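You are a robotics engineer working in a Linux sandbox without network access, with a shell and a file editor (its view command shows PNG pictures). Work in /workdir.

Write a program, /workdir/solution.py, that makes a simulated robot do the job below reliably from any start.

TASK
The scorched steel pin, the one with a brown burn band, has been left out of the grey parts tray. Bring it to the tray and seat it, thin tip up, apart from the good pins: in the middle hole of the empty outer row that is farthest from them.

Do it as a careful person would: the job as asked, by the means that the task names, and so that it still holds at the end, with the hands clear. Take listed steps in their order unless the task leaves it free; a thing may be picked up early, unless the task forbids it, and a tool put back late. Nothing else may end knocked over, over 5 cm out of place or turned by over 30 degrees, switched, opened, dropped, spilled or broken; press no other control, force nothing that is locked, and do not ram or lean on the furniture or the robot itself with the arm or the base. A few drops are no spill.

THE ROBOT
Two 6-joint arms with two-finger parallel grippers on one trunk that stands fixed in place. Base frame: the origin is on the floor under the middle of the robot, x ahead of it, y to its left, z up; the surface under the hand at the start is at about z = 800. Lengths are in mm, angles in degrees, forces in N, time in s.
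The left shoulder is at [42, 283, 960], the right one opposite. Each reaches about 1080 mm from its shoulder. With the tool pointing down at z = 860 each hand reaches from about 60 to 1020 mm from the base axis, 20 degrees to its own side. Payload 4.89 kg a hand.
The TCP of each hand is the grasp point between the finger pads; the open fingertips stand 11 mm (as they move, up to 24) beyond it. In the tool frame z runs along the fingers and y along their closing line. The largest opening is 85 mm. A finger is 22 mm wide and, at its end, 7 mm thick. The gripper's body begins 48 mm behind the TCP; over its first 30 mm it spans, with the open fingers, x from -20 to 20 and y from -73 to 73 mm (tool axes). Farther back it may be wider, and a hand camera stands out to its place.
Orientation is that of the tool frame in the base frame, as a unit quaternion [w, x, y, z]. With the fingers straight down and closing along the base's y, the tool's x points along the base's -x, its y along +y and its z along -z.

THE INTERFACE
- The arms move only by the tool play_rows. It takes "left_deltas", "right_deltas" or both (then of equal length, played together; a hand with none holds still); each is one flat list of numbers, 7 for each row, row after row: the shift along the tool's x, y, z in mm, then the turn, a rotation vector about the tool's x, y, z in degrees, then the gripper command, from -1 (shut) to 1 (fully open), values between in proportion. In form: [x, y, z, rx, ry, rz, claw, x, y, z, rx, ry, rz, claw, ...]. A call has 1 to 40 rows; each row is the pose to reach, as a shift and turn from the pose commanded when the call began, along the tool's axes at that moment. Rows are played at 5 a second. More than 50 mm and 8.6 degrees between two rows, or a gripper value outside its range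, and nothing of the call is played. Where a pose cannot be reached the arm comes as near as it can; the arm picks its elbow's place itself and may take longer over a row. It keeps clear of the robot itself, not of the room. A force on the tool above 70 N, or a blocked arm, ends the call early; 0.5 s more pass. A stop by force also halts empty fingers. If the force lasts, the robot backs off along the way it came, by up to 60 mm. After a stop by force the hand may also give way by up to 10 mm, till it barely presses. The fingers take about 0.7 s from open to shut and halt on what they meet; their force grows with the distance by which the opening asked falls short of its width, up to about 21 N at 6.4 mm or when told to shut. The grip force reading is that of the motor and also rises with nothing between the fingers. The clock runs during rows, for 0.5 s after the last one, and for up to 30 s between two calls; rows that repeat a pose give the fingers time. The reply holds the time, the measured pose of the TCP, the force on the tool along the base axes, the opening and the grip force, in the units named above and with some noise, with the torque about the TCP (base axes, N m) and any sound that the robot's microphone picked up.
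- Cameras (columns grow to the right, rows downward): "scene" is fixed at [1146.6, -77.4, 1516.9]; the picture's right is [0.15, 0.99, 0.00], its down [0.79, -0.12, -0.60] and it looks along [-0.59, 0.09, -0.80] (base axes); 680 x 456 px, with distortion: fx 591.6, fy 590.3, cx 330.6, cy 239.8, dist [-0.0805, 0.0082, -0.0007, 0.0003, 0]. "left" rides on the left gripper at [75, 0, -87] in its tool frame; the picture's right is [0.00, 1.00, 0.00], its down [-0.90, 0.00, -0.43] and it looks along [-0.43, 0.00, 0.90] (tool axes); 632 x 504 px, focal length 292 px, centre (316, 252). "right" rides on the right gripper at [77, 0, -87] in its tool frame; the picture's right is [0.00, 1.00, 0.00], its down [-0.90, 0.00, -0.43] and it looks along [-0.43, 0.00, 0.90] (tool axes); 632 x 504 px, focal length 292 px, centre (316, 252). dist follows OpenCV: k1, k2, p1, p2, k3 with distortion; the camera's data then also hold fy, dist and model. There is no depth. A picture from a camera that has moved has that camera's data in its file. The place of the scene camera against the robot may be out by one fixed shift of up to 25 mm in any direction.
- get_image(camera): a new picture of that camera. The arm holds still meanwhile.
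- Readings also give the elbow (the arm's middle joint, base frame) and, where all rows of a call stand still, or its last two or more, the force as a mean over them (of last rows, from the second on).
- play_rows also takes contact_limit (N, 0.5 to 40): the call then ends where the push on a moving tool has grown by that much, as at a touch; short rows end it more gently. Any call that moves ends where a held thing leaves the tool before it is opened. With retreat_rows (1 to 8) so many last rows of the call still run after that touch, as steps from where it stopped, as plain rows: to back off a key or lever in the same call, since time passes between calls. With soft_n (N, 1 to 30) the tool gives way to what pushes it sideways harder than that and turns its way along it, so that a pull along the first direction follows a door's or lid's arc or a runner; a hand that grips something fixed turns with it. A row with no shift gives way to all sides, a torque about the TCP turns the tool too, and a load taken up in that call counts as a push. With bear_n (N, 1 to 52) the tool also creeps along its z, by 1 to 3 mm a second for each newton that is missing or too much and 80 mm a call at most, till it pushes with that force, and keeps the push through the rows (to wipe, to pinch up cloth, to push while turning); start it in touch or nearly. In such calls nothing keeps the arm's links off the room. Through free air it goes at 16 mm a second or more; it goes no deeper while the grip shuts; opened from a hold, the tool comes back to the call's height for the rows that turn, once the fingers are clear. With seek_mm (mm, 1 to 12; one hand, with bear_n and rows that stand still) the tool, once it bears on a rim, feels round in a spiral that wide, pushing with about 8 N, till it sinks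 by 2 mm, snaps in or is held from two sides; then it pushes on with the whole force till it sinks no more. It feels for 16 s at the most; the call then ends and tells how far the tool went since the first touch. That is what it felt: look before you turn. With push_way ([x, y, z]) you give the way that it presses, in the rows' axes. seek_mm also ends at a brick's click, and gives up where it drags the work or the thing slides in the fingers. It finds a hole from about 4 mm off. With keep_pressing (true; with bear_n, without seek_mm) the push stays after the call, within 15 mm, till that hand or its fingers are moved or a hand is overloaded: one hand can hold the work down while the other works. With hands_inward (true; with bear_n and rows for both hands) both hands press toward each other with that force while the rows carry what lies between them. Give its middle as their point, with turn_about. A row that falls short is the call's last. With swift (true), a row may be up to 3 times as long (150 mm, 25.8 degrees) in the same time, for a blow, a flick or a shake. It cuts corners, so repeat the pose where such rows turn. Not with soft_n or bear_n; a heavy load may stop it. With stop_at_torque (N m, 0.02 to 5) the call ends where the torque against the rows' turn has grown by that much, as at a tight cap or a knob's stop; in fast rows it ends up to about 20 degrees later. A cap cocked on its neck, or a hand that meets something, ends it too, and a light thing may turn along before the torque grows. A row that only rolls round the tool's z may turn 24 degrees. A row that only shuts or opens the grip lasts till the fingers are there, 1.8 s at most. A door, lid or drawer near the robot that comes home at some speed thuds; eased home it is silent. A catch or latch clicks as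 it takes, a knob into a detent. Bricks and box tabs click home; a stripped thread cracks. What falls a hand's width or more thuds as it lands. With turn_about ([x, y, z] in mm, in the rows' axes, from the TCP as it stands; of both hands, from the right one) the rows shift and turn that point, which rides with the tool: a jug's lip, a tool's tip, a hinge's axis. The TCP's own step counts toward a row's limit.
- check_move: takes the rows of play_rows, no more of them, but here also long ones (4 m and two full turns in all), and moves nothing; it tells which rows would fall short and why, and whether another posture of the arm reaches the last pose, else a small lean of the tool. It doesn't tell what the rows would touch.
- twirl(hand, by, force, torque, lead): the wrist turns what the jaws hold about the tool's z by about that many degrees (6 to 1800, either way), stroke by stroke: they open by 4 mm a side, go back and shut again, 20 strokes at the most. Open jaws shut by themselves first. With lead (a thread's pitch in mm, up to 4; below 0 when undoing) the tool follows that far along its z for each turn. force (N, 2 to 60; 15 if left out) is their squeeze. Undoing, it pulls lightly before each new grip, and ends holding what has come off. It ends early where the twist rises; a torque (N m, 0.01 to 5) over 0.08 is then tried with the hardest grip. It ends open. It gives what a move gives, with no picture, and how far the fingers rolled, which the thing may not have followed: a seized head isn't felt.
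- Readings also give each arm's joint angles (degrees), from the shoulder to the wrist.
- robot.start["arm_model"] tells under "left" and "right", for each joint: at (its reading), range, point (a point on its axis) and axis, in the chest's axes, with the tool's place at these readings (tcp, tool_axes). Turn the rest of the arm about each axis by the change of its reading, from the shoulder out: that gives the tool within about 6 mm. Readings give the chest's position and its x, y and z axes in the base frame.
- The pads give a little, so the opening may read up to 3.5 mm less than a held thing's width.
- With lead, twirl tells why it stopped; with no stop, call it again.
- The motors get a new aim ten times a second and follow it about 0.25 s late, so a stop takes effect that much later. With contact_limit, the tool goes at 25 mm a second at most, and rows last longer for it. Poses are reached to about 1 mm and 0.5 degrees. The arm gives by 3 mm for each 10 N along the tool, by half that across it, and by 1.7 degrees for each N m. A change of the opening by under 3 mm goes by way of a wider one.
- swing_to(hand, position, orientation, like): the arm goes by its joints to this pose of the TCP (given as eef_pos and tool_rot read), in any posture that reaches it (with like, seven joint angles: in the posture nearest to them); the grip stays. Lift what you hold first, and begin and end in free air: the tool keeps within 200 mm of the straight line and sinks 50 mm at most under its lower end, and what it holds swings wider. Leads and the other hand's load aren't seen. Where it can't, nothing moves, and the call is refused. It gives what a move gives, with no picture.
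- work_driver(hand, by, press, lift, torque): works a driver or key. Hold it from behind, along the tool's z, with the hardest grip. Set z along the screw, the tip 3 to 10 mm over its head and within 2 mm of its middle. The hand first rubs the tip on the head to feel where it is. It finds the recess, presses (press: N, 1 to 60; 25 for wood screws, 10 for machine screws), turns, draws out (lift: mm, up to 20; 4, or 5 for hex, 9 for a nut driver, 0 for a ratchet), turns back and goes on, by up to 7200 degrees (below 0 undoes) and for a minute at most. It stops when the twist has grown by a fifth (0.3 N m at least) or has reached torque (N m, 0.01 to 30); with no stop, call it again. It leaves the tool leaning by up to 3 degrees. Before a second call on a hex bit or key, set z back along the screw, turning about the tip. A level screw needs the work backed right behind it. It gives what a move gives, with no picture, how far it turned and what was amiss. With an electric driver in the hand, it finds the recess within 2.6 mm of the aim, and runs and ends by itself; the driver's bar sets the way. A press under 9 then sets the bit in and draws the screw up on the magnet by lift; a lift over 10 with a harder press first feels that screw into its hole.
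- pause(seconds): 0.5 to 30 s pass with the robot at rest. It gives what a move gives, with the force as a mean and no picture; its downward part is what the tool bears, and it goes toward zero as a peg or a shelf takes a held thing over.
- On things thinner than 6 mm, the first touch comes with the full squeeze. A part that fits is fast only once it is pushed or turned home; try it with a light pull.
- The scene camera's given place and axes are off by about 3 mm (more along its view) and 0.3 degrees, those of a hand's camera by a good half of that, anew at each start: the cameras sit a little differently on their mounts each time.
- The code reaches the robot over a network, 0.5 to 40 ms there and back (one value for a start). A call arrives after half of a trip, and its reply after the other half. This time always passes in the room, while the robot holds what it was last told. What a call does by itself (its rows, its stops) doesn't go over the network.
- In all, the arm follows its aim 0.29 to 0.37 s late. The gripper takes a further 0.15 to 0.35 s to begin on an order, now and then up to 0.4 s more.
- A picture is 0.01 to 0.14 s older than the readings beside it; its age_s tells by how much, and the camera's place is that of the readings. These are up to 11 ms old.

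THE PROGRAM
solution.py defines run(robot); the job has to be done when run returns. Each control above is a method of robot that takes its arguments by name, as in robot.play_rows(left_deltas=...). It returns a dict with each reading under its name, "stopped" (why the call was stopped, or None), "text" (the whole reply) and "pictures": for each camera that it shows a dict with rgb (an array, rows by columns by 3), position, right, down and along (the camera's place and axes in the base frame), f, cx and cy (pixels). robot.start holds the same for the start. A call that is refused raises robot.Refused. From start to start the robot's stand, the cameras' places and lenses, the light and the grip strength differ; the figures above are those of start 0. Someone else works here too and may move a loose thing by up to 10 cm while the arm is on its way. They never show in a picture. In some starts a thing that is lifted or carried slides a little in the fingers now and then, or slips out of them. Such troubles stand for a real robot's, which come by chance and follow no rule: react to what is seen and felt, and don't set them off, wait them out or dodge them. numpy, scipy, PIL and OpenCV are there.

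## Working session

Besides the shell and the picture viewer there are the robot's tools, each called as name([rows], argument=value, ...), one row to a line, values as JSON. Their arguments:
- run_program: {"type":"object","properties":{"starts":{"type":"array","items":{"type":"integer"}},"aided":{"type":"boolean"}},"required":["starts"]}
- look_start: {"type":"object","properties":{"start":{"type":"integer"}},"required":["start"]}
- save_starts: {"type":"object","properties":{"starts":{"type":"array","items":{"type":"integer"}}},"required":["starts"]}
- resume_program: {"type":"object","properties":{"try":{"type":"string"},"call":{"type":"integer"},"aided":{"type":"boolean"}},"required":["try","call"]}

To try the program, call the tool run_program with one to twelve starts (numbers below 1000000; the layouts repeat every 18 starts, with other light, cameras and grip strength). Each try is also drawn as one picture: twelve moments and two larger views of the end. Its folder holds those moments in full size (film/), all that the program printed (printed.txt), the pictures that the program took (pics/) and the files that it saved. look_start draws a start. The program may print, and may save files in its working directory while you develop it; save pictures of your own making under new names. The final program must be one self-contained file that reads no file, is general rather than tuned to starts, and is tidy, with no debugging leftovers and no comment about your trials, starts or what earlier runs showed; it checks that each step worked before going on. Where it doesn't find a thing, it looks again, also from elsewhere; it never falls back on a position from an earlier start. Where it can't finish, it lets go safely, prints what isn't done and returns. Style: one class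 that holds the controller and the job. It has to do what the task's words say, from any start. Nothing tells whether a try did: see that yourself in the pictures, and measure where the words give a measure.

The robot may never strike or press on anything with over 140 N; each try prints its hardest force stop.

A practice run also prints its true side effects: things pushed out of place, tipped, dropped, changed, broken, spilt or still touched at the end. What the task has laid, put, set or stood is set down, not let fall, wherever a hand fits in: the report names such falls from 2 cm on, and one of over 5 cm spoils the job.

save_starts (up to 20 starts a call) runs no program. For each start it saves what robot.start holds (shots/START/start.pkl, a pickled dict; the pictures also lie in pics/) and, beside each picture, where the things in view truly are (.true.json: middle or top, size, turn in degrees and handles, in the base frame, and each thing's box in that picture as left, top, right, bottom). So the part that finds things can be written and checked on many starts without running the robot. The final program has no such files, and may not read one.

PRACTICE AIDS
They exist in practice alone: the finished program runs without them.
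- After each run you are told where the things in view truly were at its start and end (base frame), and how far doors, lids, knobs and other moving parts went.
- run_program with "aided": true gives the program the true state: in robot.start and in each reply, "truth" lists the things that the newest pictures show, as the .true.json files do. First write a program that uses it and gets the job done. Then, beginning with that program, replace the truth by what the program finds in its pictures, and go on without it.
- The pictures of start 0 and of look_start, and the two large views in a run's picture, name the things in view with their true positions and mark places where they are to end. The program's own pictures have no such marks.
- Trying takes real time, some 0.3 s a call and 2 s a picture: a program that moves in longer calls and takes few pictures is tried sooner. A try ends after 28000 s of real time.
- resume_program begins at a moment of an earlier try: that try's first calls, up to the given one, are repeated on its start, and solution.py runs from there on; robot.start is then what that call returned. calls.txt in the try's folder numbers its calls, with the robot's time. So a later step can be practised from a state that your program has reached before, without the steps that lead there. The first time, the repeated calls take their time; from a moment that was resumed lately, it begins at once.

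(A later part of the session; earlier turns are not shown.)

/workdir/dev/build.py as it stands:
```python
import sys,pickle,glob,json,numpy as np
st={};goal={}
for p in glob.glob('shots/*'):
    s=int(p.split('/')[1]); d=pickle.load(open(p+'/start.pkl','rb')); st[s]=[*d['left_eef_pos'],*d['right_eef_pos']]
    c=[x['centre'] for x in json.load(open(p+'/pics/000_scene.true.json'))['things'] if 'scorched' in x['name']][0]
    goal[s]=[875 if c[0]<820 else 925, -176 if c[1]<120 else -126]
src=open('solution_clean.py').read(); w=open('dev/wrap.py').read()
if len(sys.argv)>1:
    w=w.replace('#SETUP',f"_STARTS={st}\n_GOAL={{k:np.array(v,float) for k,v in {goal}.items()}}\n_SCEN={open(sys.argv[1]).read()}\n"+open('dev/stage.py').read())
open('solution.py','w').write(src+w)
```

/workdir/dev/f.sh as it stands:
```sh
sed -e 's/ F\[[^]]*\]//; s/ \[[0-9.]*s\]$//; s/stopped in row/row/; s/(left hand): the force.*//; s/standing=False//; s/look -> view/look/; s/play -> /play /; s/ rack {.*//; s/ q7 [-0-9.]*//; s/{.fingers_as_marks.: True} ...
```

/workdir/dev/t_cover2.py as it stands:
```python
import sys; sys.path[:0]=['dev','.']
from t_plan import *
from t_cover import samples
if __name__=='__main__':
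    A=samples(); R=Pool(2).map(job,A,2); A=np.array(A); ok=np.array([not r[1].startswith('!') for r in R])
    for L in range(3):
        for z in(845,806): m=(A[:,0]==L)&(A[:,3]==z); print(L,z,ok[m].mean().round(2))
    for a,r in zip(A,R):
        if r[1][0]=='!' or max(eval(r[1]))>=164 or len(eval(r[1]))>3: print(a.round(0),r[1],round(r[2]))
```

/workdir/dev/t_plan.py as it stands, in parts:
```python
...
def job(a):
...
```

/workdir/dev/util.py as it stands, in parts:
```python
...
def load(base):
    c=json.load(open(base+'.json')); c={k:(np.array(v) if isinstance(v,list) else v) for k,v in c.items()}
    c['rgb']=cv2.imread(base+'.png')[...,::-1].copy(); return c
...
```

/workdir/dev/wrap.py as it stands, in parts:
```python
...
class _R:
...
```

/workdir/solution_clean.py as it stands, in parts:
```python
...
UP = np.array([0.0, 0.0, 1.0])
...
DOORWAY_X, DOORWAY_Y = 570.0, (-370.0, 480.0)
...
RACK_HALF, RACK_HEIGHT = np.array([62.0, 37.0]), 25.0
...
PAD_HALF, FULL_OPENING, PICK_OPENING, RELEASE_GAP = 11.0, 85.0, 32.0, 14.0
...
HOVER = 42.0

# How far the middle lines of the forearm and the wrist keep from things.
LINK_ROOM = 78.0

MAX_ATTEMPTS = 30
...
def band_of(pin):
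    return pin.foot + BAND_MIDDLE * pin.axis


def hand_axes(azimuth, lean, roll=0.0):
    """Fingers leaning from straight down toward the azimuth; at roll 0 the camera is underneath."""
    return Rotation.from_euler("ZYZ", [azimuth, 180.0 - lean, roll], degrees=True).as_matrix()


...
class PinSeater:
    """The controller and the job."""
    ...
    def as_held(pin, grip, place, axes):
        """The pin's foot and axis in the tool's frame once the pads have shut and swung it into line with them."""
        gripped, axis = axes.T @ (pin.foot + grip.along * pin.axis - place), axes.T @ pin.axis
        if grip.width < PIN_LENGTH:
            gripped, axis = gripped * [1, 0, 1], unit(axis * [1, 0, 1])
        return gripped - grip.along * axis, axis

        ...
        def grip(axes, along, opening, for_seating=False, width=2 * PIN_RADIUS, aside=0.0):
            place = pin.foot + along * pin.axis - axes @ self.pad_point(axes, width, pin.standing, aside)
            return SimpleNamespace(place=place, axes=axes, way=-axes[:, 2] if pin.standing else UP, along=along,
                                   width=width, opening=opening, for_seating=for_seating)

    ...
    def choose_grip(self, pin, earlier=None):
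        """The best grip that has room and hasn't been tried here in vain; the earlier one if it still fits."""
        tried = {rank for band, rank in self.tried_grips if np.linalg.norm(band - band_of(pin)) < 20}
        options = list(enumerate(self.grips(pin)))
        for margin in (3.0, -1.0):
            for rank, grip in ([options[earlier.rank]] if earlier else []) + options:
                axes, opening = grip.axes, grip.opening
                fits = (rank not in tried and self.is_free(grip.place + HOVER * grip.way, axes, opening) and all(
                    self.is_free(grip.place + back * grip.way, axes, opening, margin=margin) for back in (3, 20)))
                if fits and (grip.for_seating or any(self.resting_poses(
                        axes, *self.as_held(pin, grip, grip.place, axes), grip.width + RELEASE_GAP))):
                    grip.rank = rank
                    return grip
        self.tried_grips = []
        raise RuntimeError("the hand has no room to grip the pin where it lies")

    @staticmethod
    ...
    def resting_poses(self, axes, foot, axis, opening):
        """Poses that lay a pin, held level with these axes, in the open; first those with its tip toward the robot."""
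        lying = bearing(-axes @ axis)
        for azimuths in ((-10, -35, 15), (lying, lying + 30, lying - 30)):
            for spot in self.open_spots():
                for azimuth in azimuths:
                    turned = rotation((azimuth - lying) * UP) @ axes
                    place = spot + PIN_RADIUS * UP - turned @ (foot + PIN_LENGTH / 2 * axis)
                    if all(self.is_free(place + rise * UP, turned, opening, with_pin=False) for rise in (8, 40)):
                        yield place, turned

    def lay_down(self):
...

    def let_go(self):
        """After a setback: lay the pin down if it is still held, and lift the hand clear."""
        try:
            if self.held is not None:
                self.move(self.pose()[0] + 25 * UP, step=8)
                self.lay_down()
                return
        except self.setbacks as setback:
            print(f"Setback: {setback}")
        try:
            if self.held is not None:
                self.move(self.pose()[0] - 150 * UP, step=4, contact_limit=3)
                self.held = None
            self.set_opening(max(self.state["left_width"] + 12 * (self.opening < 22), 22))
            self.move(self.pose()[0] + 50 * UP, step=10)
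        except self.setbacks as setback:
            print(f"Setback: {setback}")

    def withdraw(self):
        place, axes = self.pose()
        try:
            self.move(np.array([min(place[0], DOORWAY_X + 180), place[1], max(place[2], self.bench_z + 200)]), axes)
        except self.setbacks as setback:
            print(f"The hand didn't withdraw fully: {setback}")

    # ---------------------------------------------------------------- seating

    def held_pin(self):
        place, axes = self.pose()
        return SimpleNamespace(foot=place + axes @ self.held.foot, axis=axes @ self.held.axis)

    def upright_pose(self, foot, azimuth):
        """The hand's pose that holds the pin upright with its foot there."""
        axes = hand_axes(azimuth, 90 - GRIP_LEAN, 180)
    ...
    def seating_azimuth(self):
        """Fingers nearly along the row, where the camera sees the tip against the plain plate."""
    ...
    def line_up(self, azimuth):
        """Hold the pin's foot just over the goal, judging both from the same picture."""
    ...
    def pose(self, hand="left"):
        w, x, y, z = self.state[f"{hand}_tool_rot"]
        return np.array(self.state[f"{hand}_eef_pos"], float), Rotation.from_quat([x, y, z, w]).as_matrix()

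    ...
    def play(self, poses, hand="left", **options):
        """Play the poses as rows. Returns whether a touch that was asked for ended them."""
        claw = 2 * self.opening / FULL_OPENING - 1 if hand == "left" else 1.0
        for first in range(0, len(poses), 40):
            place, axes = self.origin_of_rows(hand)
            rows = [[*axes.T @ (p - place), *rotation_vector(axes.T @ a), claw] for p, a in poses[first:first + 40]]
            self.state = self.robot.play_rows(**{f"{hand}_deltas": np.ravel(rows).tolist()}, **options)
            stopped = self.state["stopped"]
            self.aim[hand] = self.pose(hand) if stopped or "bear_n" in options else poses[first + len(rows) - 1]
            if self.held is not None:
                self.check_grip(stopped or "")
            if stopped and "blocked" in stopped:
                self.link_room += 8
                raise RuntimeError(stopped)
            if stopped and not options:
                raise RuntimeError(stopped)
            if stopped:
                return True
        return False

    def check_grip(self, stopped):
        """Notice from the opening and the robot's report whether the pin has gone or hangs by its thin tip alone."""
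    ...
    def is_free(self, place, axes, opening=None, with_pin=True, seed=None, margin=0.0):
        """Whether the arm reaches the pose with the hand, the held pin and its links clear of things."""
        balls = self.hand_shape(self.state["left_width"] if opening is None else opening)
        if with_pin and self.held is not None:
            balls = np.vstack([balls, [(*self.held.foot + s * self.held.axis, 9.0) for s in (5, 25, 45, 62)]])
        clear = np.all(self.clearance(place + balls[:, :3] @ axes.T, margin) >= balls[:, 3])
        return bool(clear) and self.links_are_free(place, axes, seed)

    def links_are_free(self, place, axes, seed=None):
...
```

View /workdir/dev/a.png

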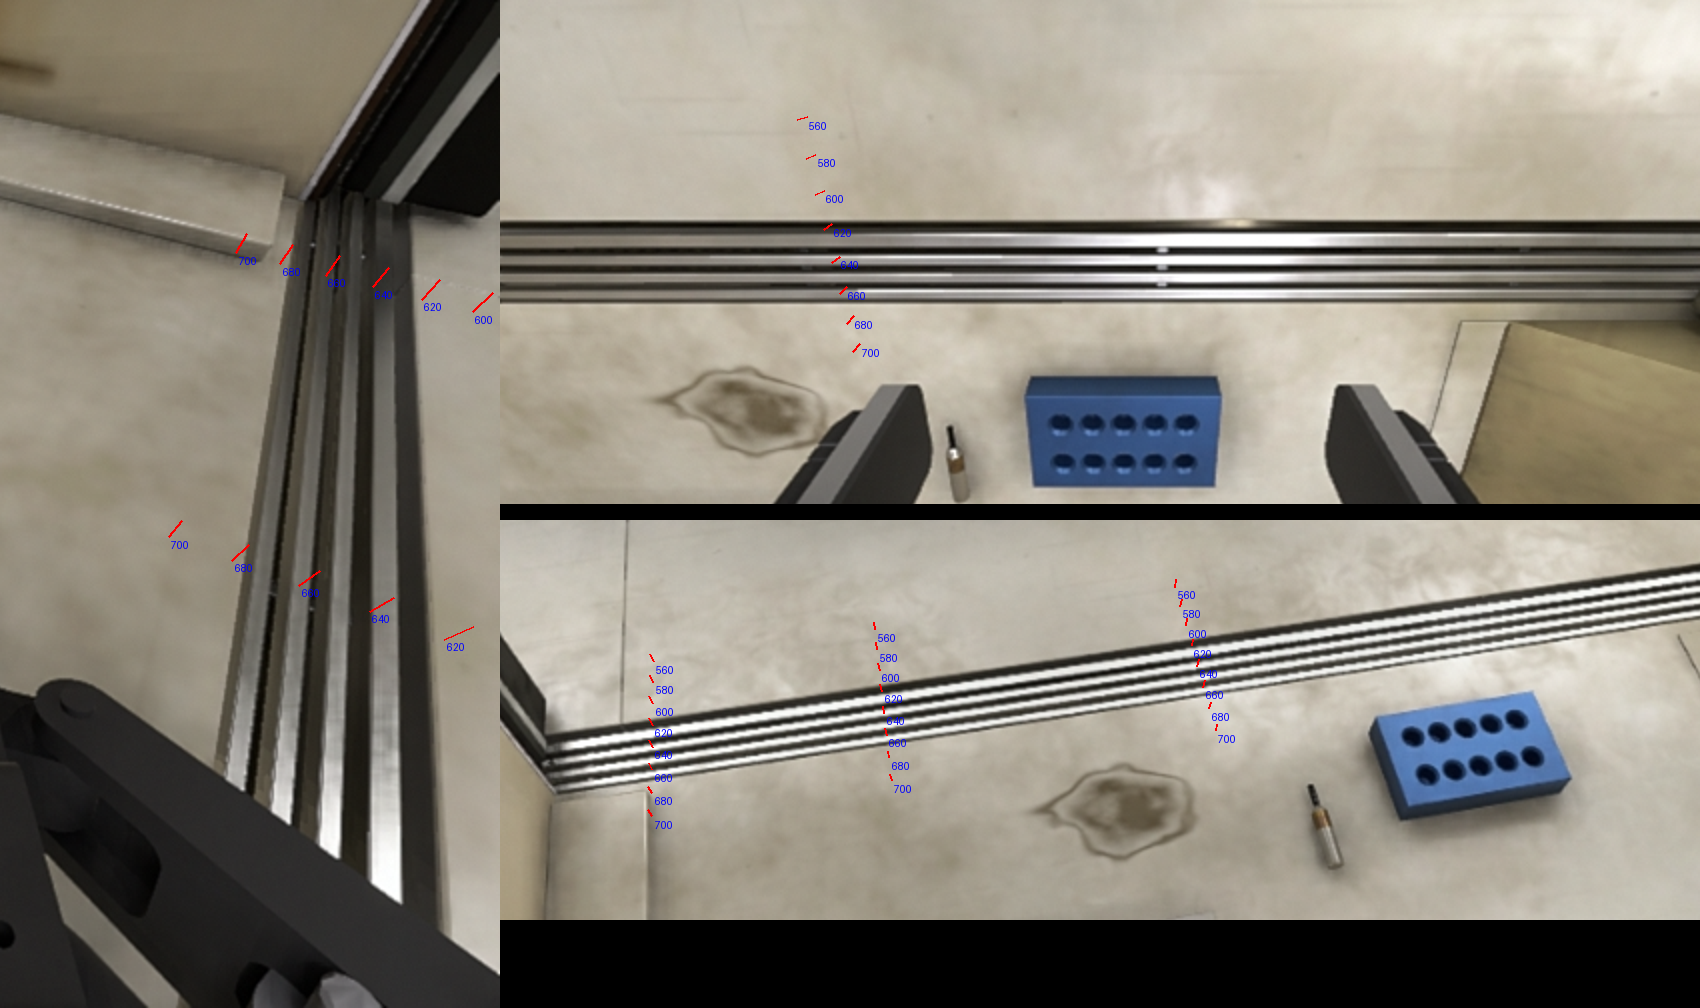

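```bash
cd /workdir && python3 - <<'E'
s=open('solution_clean.py').read()
def rep(a,b):
    global s
    assert s.count(a)==1,(s.count(a),a)
    s=s.replace(a,b)
rep('''            stopped = self.state["stopped"]
''','''            stopped = self.state["stopped"] or ""
''')
rep('self.check_grip(stopped or "")','self.check_grip(stopped)')
rep("""            if stopped and "blocked" in stopped:
                self.link_room += 8
                raise RuntimeError(stopped)
            if stopped and not options:
                raise RuntimeError(stopped)
""","""            if "blocked" in stopped:
                self.link_room += LINK_ROOM_STEP
            if "blocked" in stopped or (stopped and not options):
                raise RuntimeError(stopped)
""")
rep("""# How far the middle lines of the forearm and the wrist keep from things.
LINK_ROOM = 78.0
""","""# How far the middle lines of the forearm and the wrist keep from things, and how much more after being blocked.
LINK_ROOM, LINK_ROOM_STEP = 78.0, 8.0
""")
a=s.index("    def let_go(self):"); b=s.index("    # ---------------------------------------------------------------- seating")
s=s[:a]+'''    def let_go(self):
        """After a setback: lay the pin down if it is still held, at worst right there, and lift the hand clear."""
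        if self.held is not None and self.tolerate(self.move, self.pose()[0] + 25 * UP, step=8):
            if self.tolerate(self.lay_down):
                return
        if self.held is not None:
            self.tolerate(self.move, self.pose()[0] - 150 * UP, step=4, contact_limit=3)
            self.held = None
        self.tolerate(self.set_opening, max(self.state["left_width"] + 12 * (self.opening < 22), 22))
        self.tolerate(self.move, self.pose()[0] + 50 * UP, step=10)

    def withdraw(self):
        x, y, z = self.pose()[0]
        self.tolerate(self.move, np.array([min(x, DOORWAY_X + 180), y, max(z, self.bench_z + 200)]))

    def tolerate(self, action, *arguments, **options):
        """Do something whose failure mustn't end the job. Returns whether it worked."""
        try:
            action(*arguments, **options)
        except self.setbacks as setback:
            print(f"Setback: {setback}")
            return False
        return True

'''+s[b:]
rep("""                axes, opening = grip.axes, grip.opening
                fits = (rank not in tried and self.is_free(grip.place + HOVER * grip.way, axes, opening) and all(
                    self.is_free(grip.place + back * grip.way, axes, opening, margin=margin) for back in (3, 20)))
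                if fits and (grip.for_seating or any(self.resting_poses(
                        axes, *self.as_held(pin, grip, grip.place, axes), grip.width + RELEASE_GAP))):
                    grip.rank = rank
                    return grip
        self.tried_grips = []
        raise RuntimeError("the hand has no room to grip the pin where it lies")
""","""                if rank not in tried and self.has_room_for(grip, margin) and (grip.for_seating or any(
                        self.resting_poses(grip.axes, *self.as_held(pin, grip, grip.place, grip.axes),
                                           grip.width + RELEASE_GAP))):
                    grip.rank = rank
                    return grip
        self.tried_grips = []
        raise RuntimeError("the hand has no room to grip the pin where it lies")

    def has_room_for(self, grip, margin):
        return (all(self.is_free(grip.place + back * grip.way, grip.axes, grip.opening, margin=keep)
                    for back, keep in ((HOVER, 0.0), (3, margin), (20, margin)))
                and self.links_are_free(grip.place - 2 * UP, grip.axes))
""")
rep("""                    if all(self.is_free(place + rise * UP, turned, opening, with_pin=False) for rise in (8, 40)):
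                        yield place, turned
""","""                    if (all(self.is_free(place + rise * UP, turned, opening, with_pin=False) for rise in (8, 40))
                            and self.links_are_free(place, turned)):
                        yield place, turned
""")
open('solution_clean.py','w').write(s)
E
awk 'length>120' solution_clean.py; python3 -c "import solution_clean"; cp dev/cover2.txt dev/cover2_v18.txt; (nohup python3 dev/t_cover2.py > dev/cover2.txt 2>&1 &) ; python3 dev/build.py
```

```text
(no output)
```

```bash
cd /workdir && python3 - <<'E'
import pickle,numpy as np
D=pickle.load(open('shots/408/start.pkl','rb'))
def plain(x):
    if isinstance(x,dict): return {k:plain(v) for k,v in x.items()}
    return np.asarray(x).tolist() if not isinstance(x,str) else x
src=open('solution_clean.py').read()+open('dev/wrap.py').read()
src+=f'''
def run(robot):
    r=_R(robot); r.start=dict(robot.start); r.start['arm_model']={plain(D['arm_model'])}; r.start['chest position']={plain(D['chest position'])}
    try:
        S=PinSeater(r); S.opening=0.0
        S.tray=SimpleNamespace(origin=np.array([874.,-126.,835.]),yaw=1.0,first_filled_row=6); S.tray_lost=False
        S.rack=SimpleNamespace(middle=np.array([760.,267.,0]),yaw=90.,half=RACK_HALF,top=825.)
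        S.held=SimpleNamespace(foot=np.array([-26,0.5,39.3]),axis=np.array([0.866,0,-0.5]),width=11.7,level_axes=hand_axes(0,30))
        S.last_seen=band_of(S.held_pin())
        try: S.line_up(S.seating_azimuth()); print('lined up?')
        except RuntimeError as e: print('Setback:',e); S.let_go()
        S.run()
    except Exception: print(_tb.format_exc()); raise
    finally: open('log.txt','w').write('\\n'.join(_LOG))
'''
open('solution.py','w').write(src)
E
```

```text
(no output)
```

resume_program(try="018_start408", call=21, aided=true)

```text
start 408: the program ran to its end; ended at 108 s after 33 calls; force stops 0; side effects: none; picture: runs/024_start408/film.png
truly, at the start (base frame, mm): scorched pin middle [798.0, 150.0, 806.0], turned -90.0 degrees; tray front row centre hole top [875.0, -126.0, 823.0], turned -89.0 degrees; pin rack middle [765.0, 270.0, 812.0], turned -90.0 degrees; sponge middle [420.0, -590.0, 816.0]
truly, at the end (base frame, mm): scorched pin middle [876.0, -127.0, 855.0], turned 56.0 degrees; tray front row centre hole top [875.0, -126.0, 823.0], turned -89.0 degrees; parts tray middle [1002.0, -119.0, 820.0], turned -89.0 degrees; steel pin middle [1065.0, -62.0, 855.0], turned 78.0 degrees; steel pin middle [1065.0, -82.0, 855.0], turned 115.0 degrees; steel pin middle [1065.0, -42.0, 855.0], turned 41.0 degrees; steel pin middle [1066.0, -103.0, 855.0], turned 152.0 degrees; steel pin middle [1064.0, -21.0, 855.0], turned 4.0 degrees; steel pin middle [1066.0, -123.0, 855.0], turned -171.0 degrees; steel pin middle [1067.0, -143.0, 855.0], turned -134.0 degrees; steel pin middle [1097.0, -61.0, 855.0], turned 68.0 degrees; steel pin middle [1097.0, -82.0, 855.0], turned 105.0 degrees; steel pin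 middle [1098.0, -102.0, 855.0], turned 142.0 degrees; steel pin middle [1098.0, -122.0, 855.0], turned 179.0 degrees; steel pin middle [1098.0, -143.0, 855.0], turned -144.0 degrees; pin rack middle [765.0, 270.0, 812.0], turned -90.0 degrees
Setback: the arm has no room to seat the pin as it now sits in the fingers
The scorched pin is seated, tip up, in the middle of the outer row.
```

```bash
cd /workdir; cp solution_clean.py solution.py; cat runs/024_start408/log.txt | sh dev/f.sh | head -70; cat dev/cover2.txt; pgrep -af t_cover2
```

```text
41.7 update_tray -> True {origin=[876.6,-128.5,836.4] yaw=1.06 first_filled_row=6}
41.7 look () {} n=1 w=11.7 shifts= TRUE [876.0, -130.0, 880.0] 26.0 7
41.7 fit_held_pin -> {foot=[875.7,-127.7,846.2] axis=[0.05,-0.1,0.99] match=0.90430105} 
41.7 measure_held_pin -> None {foot=[-29.4,-0.7,39.4] axis=[0.91,-0.0,-0.41] width=11.70} foot-goal [-1.0,0.8,9.8]
41.7 line_up !! the arm has no room to seat the pin as it now sits in the fingers
44.6 play False n=2 rows=5 {} at [866.9, -109.8, 917.5] w11.7 J[15.8, 61.9, 0.0, 57.6, 167.4, 50.0, 150.0] 
50.8 play False n=3 rows=27 {} at [754.9, 107.4, 850.5] w11.7 J[14.9, 39.3, 0.0, 96.0, 165.1, 92.5, 4.1] 
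52.9 play False n=4 rows=7 {'contact_limit': 3} at [753.7, 107.3, 832.6] w11.7 J[14.9, 40.9, 0.0, 96.5, 167.1, 92.5, 4.2] 
55.1 play True n=5 rows=18 {'contact_limit': 3} at [754.2, 108.5, 828.1] w11.7 J[14.8, 41.4, 0.0, 96.5, 167.7, 92.4, 4.1] row 8 
57.1 play False n=6 rows=5 {} at [754.1, 108.5, 828.1] w25.3 J[14.8, 41.4, 0.0, 96.5, 167.7, 92.4, 4.1] 
58.8 play False n=7 rows=5 {} at [752.8, 108.5, 867.9] w25.3 J[14.8, 37.4, 0.0, 96.1, 163.3, 92.4, 4.1] 
58.8 lay_down -> None 
61.7 play False n=8 rows=11 {} at [784.5, 105.6, 935.8] w85.2 J[14.1, 41.7, 0.0, 64.4, 110.9, 91.3, 14.0] 
61.7 update_tray -> False {origin=[876.6,-128.5,836.4] yaw=1.06 first_filled_row=6}
61.7 look () {} n=9 w=85.2 shifts= TRUE [766.0, 109.0, 806.0] -101.0 90
61.7 spot_pin -> {foot=[796.8,103.0,806.0] axis=[-0.99,0.17,0.0] match=0.83031136 } 
61.7 choose_grip -> {place=[754.8,110.3,827.1] along=36.50 width=12.00 opening=32.00 for_seating=True rank=0} 
66.4 play False n=10 rows=12 {} at [754.7, 110.4, 868.7] w32.2 J[14.7, 37.6, 0.0, 97.6, 167.9, 92.5, 4.3] 
66.4 update_tray -> False {origin=[876.6,-128.5,836.4] yaw=1.06 first_filled_row=6}
66.4 look () M n=11 w=32.2 shifts=['[-1.6,-5.8]'] TRUE [766.0, 109.0, 806.0] -101.0 90
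66.4 spot_pin -> {foot=[799.0,103.1,806.0] axis=[-0.98,0.18,-0.0] match=0.8295068 } 
66.4 choose_grip -> {place=[757.1,110.7,827.1] along=36.50 width=12.00 opening=32.00 for_seating=True rank=0} 
68.7 play False n=12 rows=2 {} at [756.6, 111.1, 869.9] w32.2 J[14.6, 37.8, 0.0, 97.5, 168.6, 92.6, 3.5] 
69.8 play False n=13 rows=2 {} at [757.4, 110.2, 868.8] w32.2 J[14.5, 37.9, 0.0, 97.4, 168.6, 92.1, 3.7] 
72.2 play False n=14 rows=9 {'contact_limit': 4} at [756.3, 109.7, 832.1] w32.2 J[14.6, 41.5, 0.0, 98.1, 172.8, 92.2, 3.7] 
74.8 play True n=15 rows=19 {'contact_limit': 3} at [756.7, 110.9, 825.5] w32.3 J[14.5, 42.2, 0.0, 98.2, 173.6, 92.1, 3.6] row 10 
75.9 play False n=16 rows=2 {} at [757.7, 110.7, 827.7] w32.2 J[14.5, 42.1, 0.0, 98.0, 173.3, 92.1, 3.6] 
75.9 update_tray -> False {origin=[876.6,-128.5,836.4] yaw=1.06 first_filled_row=6}
75.9 look () M n=17 w=32.2 shifts=['[-1.6,-5.8]', '[-1.8,-5.2]'] TRUE [766.0, 109.0, 806.0] -101.0 90
77.3 play False n=18 rows=2 {} at [754.7, 111.5, 826.1] w32.2 J[14.6, 41.9, 0.0, 98.2, 172.8, 92.6, 3.5] 
78.4 play False n=19 rows=2 {} at [755.5, 111.1, 827.3] w32.2 J[14.6, 41.9, 0.0, 98.0, 172.6, 92.6, 3.5] 
78.4 close_in -> {foot=[797.1,103.4,806.0] axis=[-0.98,0.18,0.0] match=0.78038967 } 
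80.4 play False n=20 rows=5 {} at [755.4, 111.2, 827.3] w12.1 J[14.5, 41.9, 0.0, 98.4, 173.6, 92.1, 3.6] 
82.1 play False n=21 rows=5 {} at [755.8, 111.4, 853.3] w12.1 J[14.5, 39.3, 0.0, 98.1, 170.6, 92.1, 3.6] 
88.1 play False n=22 rows=26 {} at [760.2, -51.8, 857.1] w12.1 J[13.9, 52.6, 0.0, 86.9, 184.0, 50.0, 146.7] 
88.1 turn_upright -> None 
88.1 update_tray -> True {origin=[875.2,-126.3,834.2] yaw=1.00 first_filled_row=6}
88.1 look () {} n=23 w=12.1 shifts= TRUE [770.0, -71.0, 847.0] 55.0 0
88.1 fit_held_pin -> {foot=[769.1,-70.6,812.5] axis=[-0.0,0.01,1.0] match=0.8626073} 
88.1 measure_held_pin -> None {foot=[-25.9,0.3,41.9] axis=[0.83,-0.0,-0.55] width=12.10} foot-goal [-106.1,55.7,-21.7]
91.6 play False n=24 rows=9 {} at [866.6, -106.7, 891.2] w12.1 J[15.9, 63.0, 0.0, 57.9, 166.4, 51.4, 148.5] 
91.6 update_tray -> True {origin=[874.5,-125.8,834.1] yaw=0.87 first_filled_row=6}
91.6 look () {} n=25 w=12.1 shifts= TRUE [876.0, -126.0, 880.0] 55.0 1
91.6 fit_held_pin -> {foot=[875.1,-124.8,845.1] axis=[0.01,-0.02,1.0] match=0.8771549} 
91.6 measure_held_pin -> None {foot=[-27.6,0.3,42.0] axis=[0.85,-0.0,-0.53] width=12.10} foot-goal [0.6,0.9,11.0]
93.8 play False n=26 rows=2 {} at [865.5, -106.9, 886.8] w12.1 J[15.9, 63.6, 0.0, 58.2, 168.7, 50.9, 149.1] 
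93.8 update_tray -> True {origin=[874.6,-125.9,834.0] yaw=0.87 first_filled_row=6}
93.8 look () {} n=27 w=12.1 shifts= TRUE [875.0, -126.0, 876.0] 55.0 0
93.8 fit_held_pin -> {foot=[874.7,-126.1,840.3] axis=[0.0,-0.01,1.0] match=0.8758334} 
93.8 measure_held_pin -> None {foot=[-27.8,0.3,42.4] axis=[0.85,-0.0,-0.53] width=12.10} foot-goal [0.1,-0.0,6.7]
93.8 line_up -> None {foot=[-27.8,0.3,42.4] axis=[0.85,-0.0,-0.53] width=12.10} foot-goal [0.1,-0.0,6.7]
99.8 play True n=28 rows=25 {'contact_limit': 6} at [866.1, -108.0, 866.0] w12.1 J[16.0, 65.5, 0.0, 57.9, 170.5, 51.2, 149.2] row 22 
99.8 insert -> None {foot=[-27.8,0.3,42.4] axis=[0.85,-0.0,-0.53] width=12.10} foot-goal [0.9,-1.1,-14.1]
102.1 play False n=29 rows=5 {} at [865.9, -108.9, 866.0] w31.7 J[16.0, 65.4, 0.0, 57.7, 169.8, 51.2, 149.3] 
103.9 play False n=30 rows=6 {} at [851.7, -82.3, 887.1] w31.7 J[14.4, 60.2, 0.0, 65.0, 171.1, 50.0, 147.9] 
105.2 play False n=31 rows=3 {} at [849.0, -72.4, 908.3] w31.7 J[13.8, 57.3, 0.0, 66.8, 168.8, 49.9, 146.9] 
105.2 update_tray -> True {origin=[874.3,-125.6,833.5] yaw=0.87 first_filled_row=6}
105.2 look () {} n=32 w=31.7 shifts= TRUE [876.0, -127.0, 855.0] 56.0 0
105.2 is_seated -> True 
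107.7 play False n=33 rows=6 {} at [749.9, -72.4, 998.7] w31.7 J[15.8, 40.0, 0.0, 85.3, 171.0, 51.2, 148.5] 
0 845 1.0
0 806 0.92
1 845 0.6
1 806 0.92
2 845 0.98
2 806 0.95
[   0.  -36.   29.  806. -134.] [364, 0] 12
[   0.  -45.  -78.  806. -137.] [224, 0] 9
[  0. -38. -39. 806.  36.] [190, 0] 9
[  0. -28.  70. 806. -76.] !the hand has no room to grip the pin where it lies[] 26
[  0. -25. -79. 806. 117.] !the hand has no room to grip the pin where it lies[] 25
[   0.  -46.  -22.  806. -132.] [220, 0] 9
[   0.  -51.  -79.  806. -139.] [192, 0] 8
[  0. -26. -62. 806.  92.] !the hand has no room to grip the pin where it lies[] 25
[  1.  42.   6. 845.  -0.] [411, 2, 0] 18
[   1.   13.  -65.  845. -130.] !the hand has no room to grip the pin where it lies[] 28
[  1.  20.  -8. 845. -82.] [213, 2, 0] 10
[  1.   6.  -6. 845. -84.] [176, 2, 0] 10
[   1.  -10.  -31.  845. -109.] [432, 2, 0] 12
[  1.  44.   8. 845.   8.] [446, 2, 0] 16
[   1.   18.  -49.  845. -103.] !the hand has no room to grip the pin where it lies[] 28
[   1.   -3.  -39.  845. -117.] !the hand has no room to grip the pin where it lies[] 31
[  1.  36. -14. 845.  44.] !the hand has no room to grip the pin where it lies[] 32
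[   1.   -3.  -28.  845. -107.] !the hand has no room to grip the pin where it lies[] 34
[  1.  39.  19. 845.  69.] !the hand has no room to grip the pin where it lies[] 34
[   1.    1.  -40.  845. -109.] !the hand has no room to grip the pin where it lies[] 31
[  1.  26. -11. 845.  41.] !the hand has no room to grip the pin where it lies[] 32
[  1.  51. -14. 845.  -8.] !the hand has no room to grip the pin where it lies[] 33
[  1.  40.   5. 845. -77.] [429, 2, 0] 18
[   1.    2.  -65.  845. -119.] !the hand has no room to grip the pin where it lies[] 27
[  1.  34.  -4. 845.  82.] !the hand has no room to grip the pin where it lies[] 31
[  1.  10. -30. 845. -86.] [428, 2, 0] 18
[  1.  58.   6. 845. -10.] !the hand has no room to grip the pin where it lies[] 33
[  1.  59. -12. 845.  22.] !the hand has no room to grip the pin where it lies[] 31
[  1.  46. -18. 845.  20.] !the hand has no room to grip the pin where it lies[] 32
[   1.   15.  -56.  845. -120.] !the hand has no room to grip the pin where it lies[] 25
[  1.  62. -29. 845.  19.] !the hand has no room to grip the pin where it lies[] 17
[   1.  -46.    5.  806. -145.] [336, 0] 7
[   1.  -42.  -41.  806. -150.] [372, 0] 7
[  1. -44. -80. 806.  89.] !the hand has no room to grip the pin where it lies[] 12
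[   1.  -49.   23.  806. -130.] [224, 0] 5
[  1. -44. -51. 806.  49.] !the hand has no room to grip the pin where it lies[] 17
[   1.  -26.  -83.  806. -117.] !the hand has no room to grip the pin where it lies[] 14
[  1. -53. -53. 806.  15.] [194, 2, 0] 10
[  1. -39. 127. 806. 142.] [310, 0] 9
[  2.  40. -20. 845.  32.] !the hand has no room to grip the pin where it lies[] 29
[  2.  48.  20. 845.  16.] [194, 2, 0] 12
[  2.  35. -67. 845. -67.] [180, 2, 0] 9
[  2.  49.  15. 845.  16.] [194, 2, 0] 11
[  2. -37.  84. 806. 115.] [454, 0] 14
[  2. -28. 118. 806.  97.] !the hand has no room to grip the pin where it lies[] 27
[  2. -25.  93. 806.  63.] !the hand has no room to grip the pin where it lies[] 27
```

View /workdir/runs/024_start408/film.png

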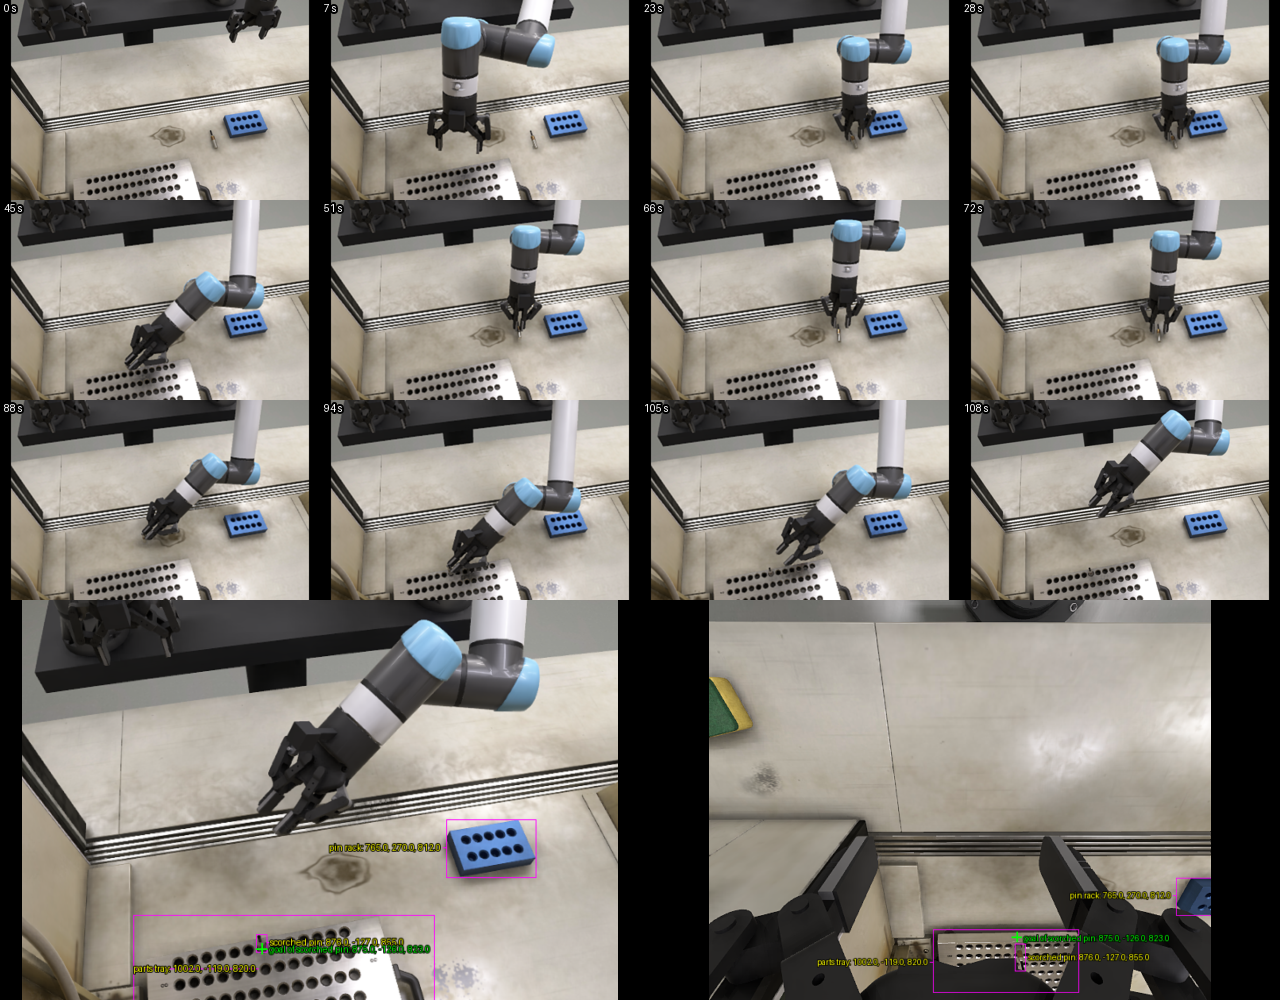

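```bash
cd /workdir && cp solution_clean.py dev/final_v19.py && python3 dev/build.py dev/scen1.txt
```

```text
(no output)
```

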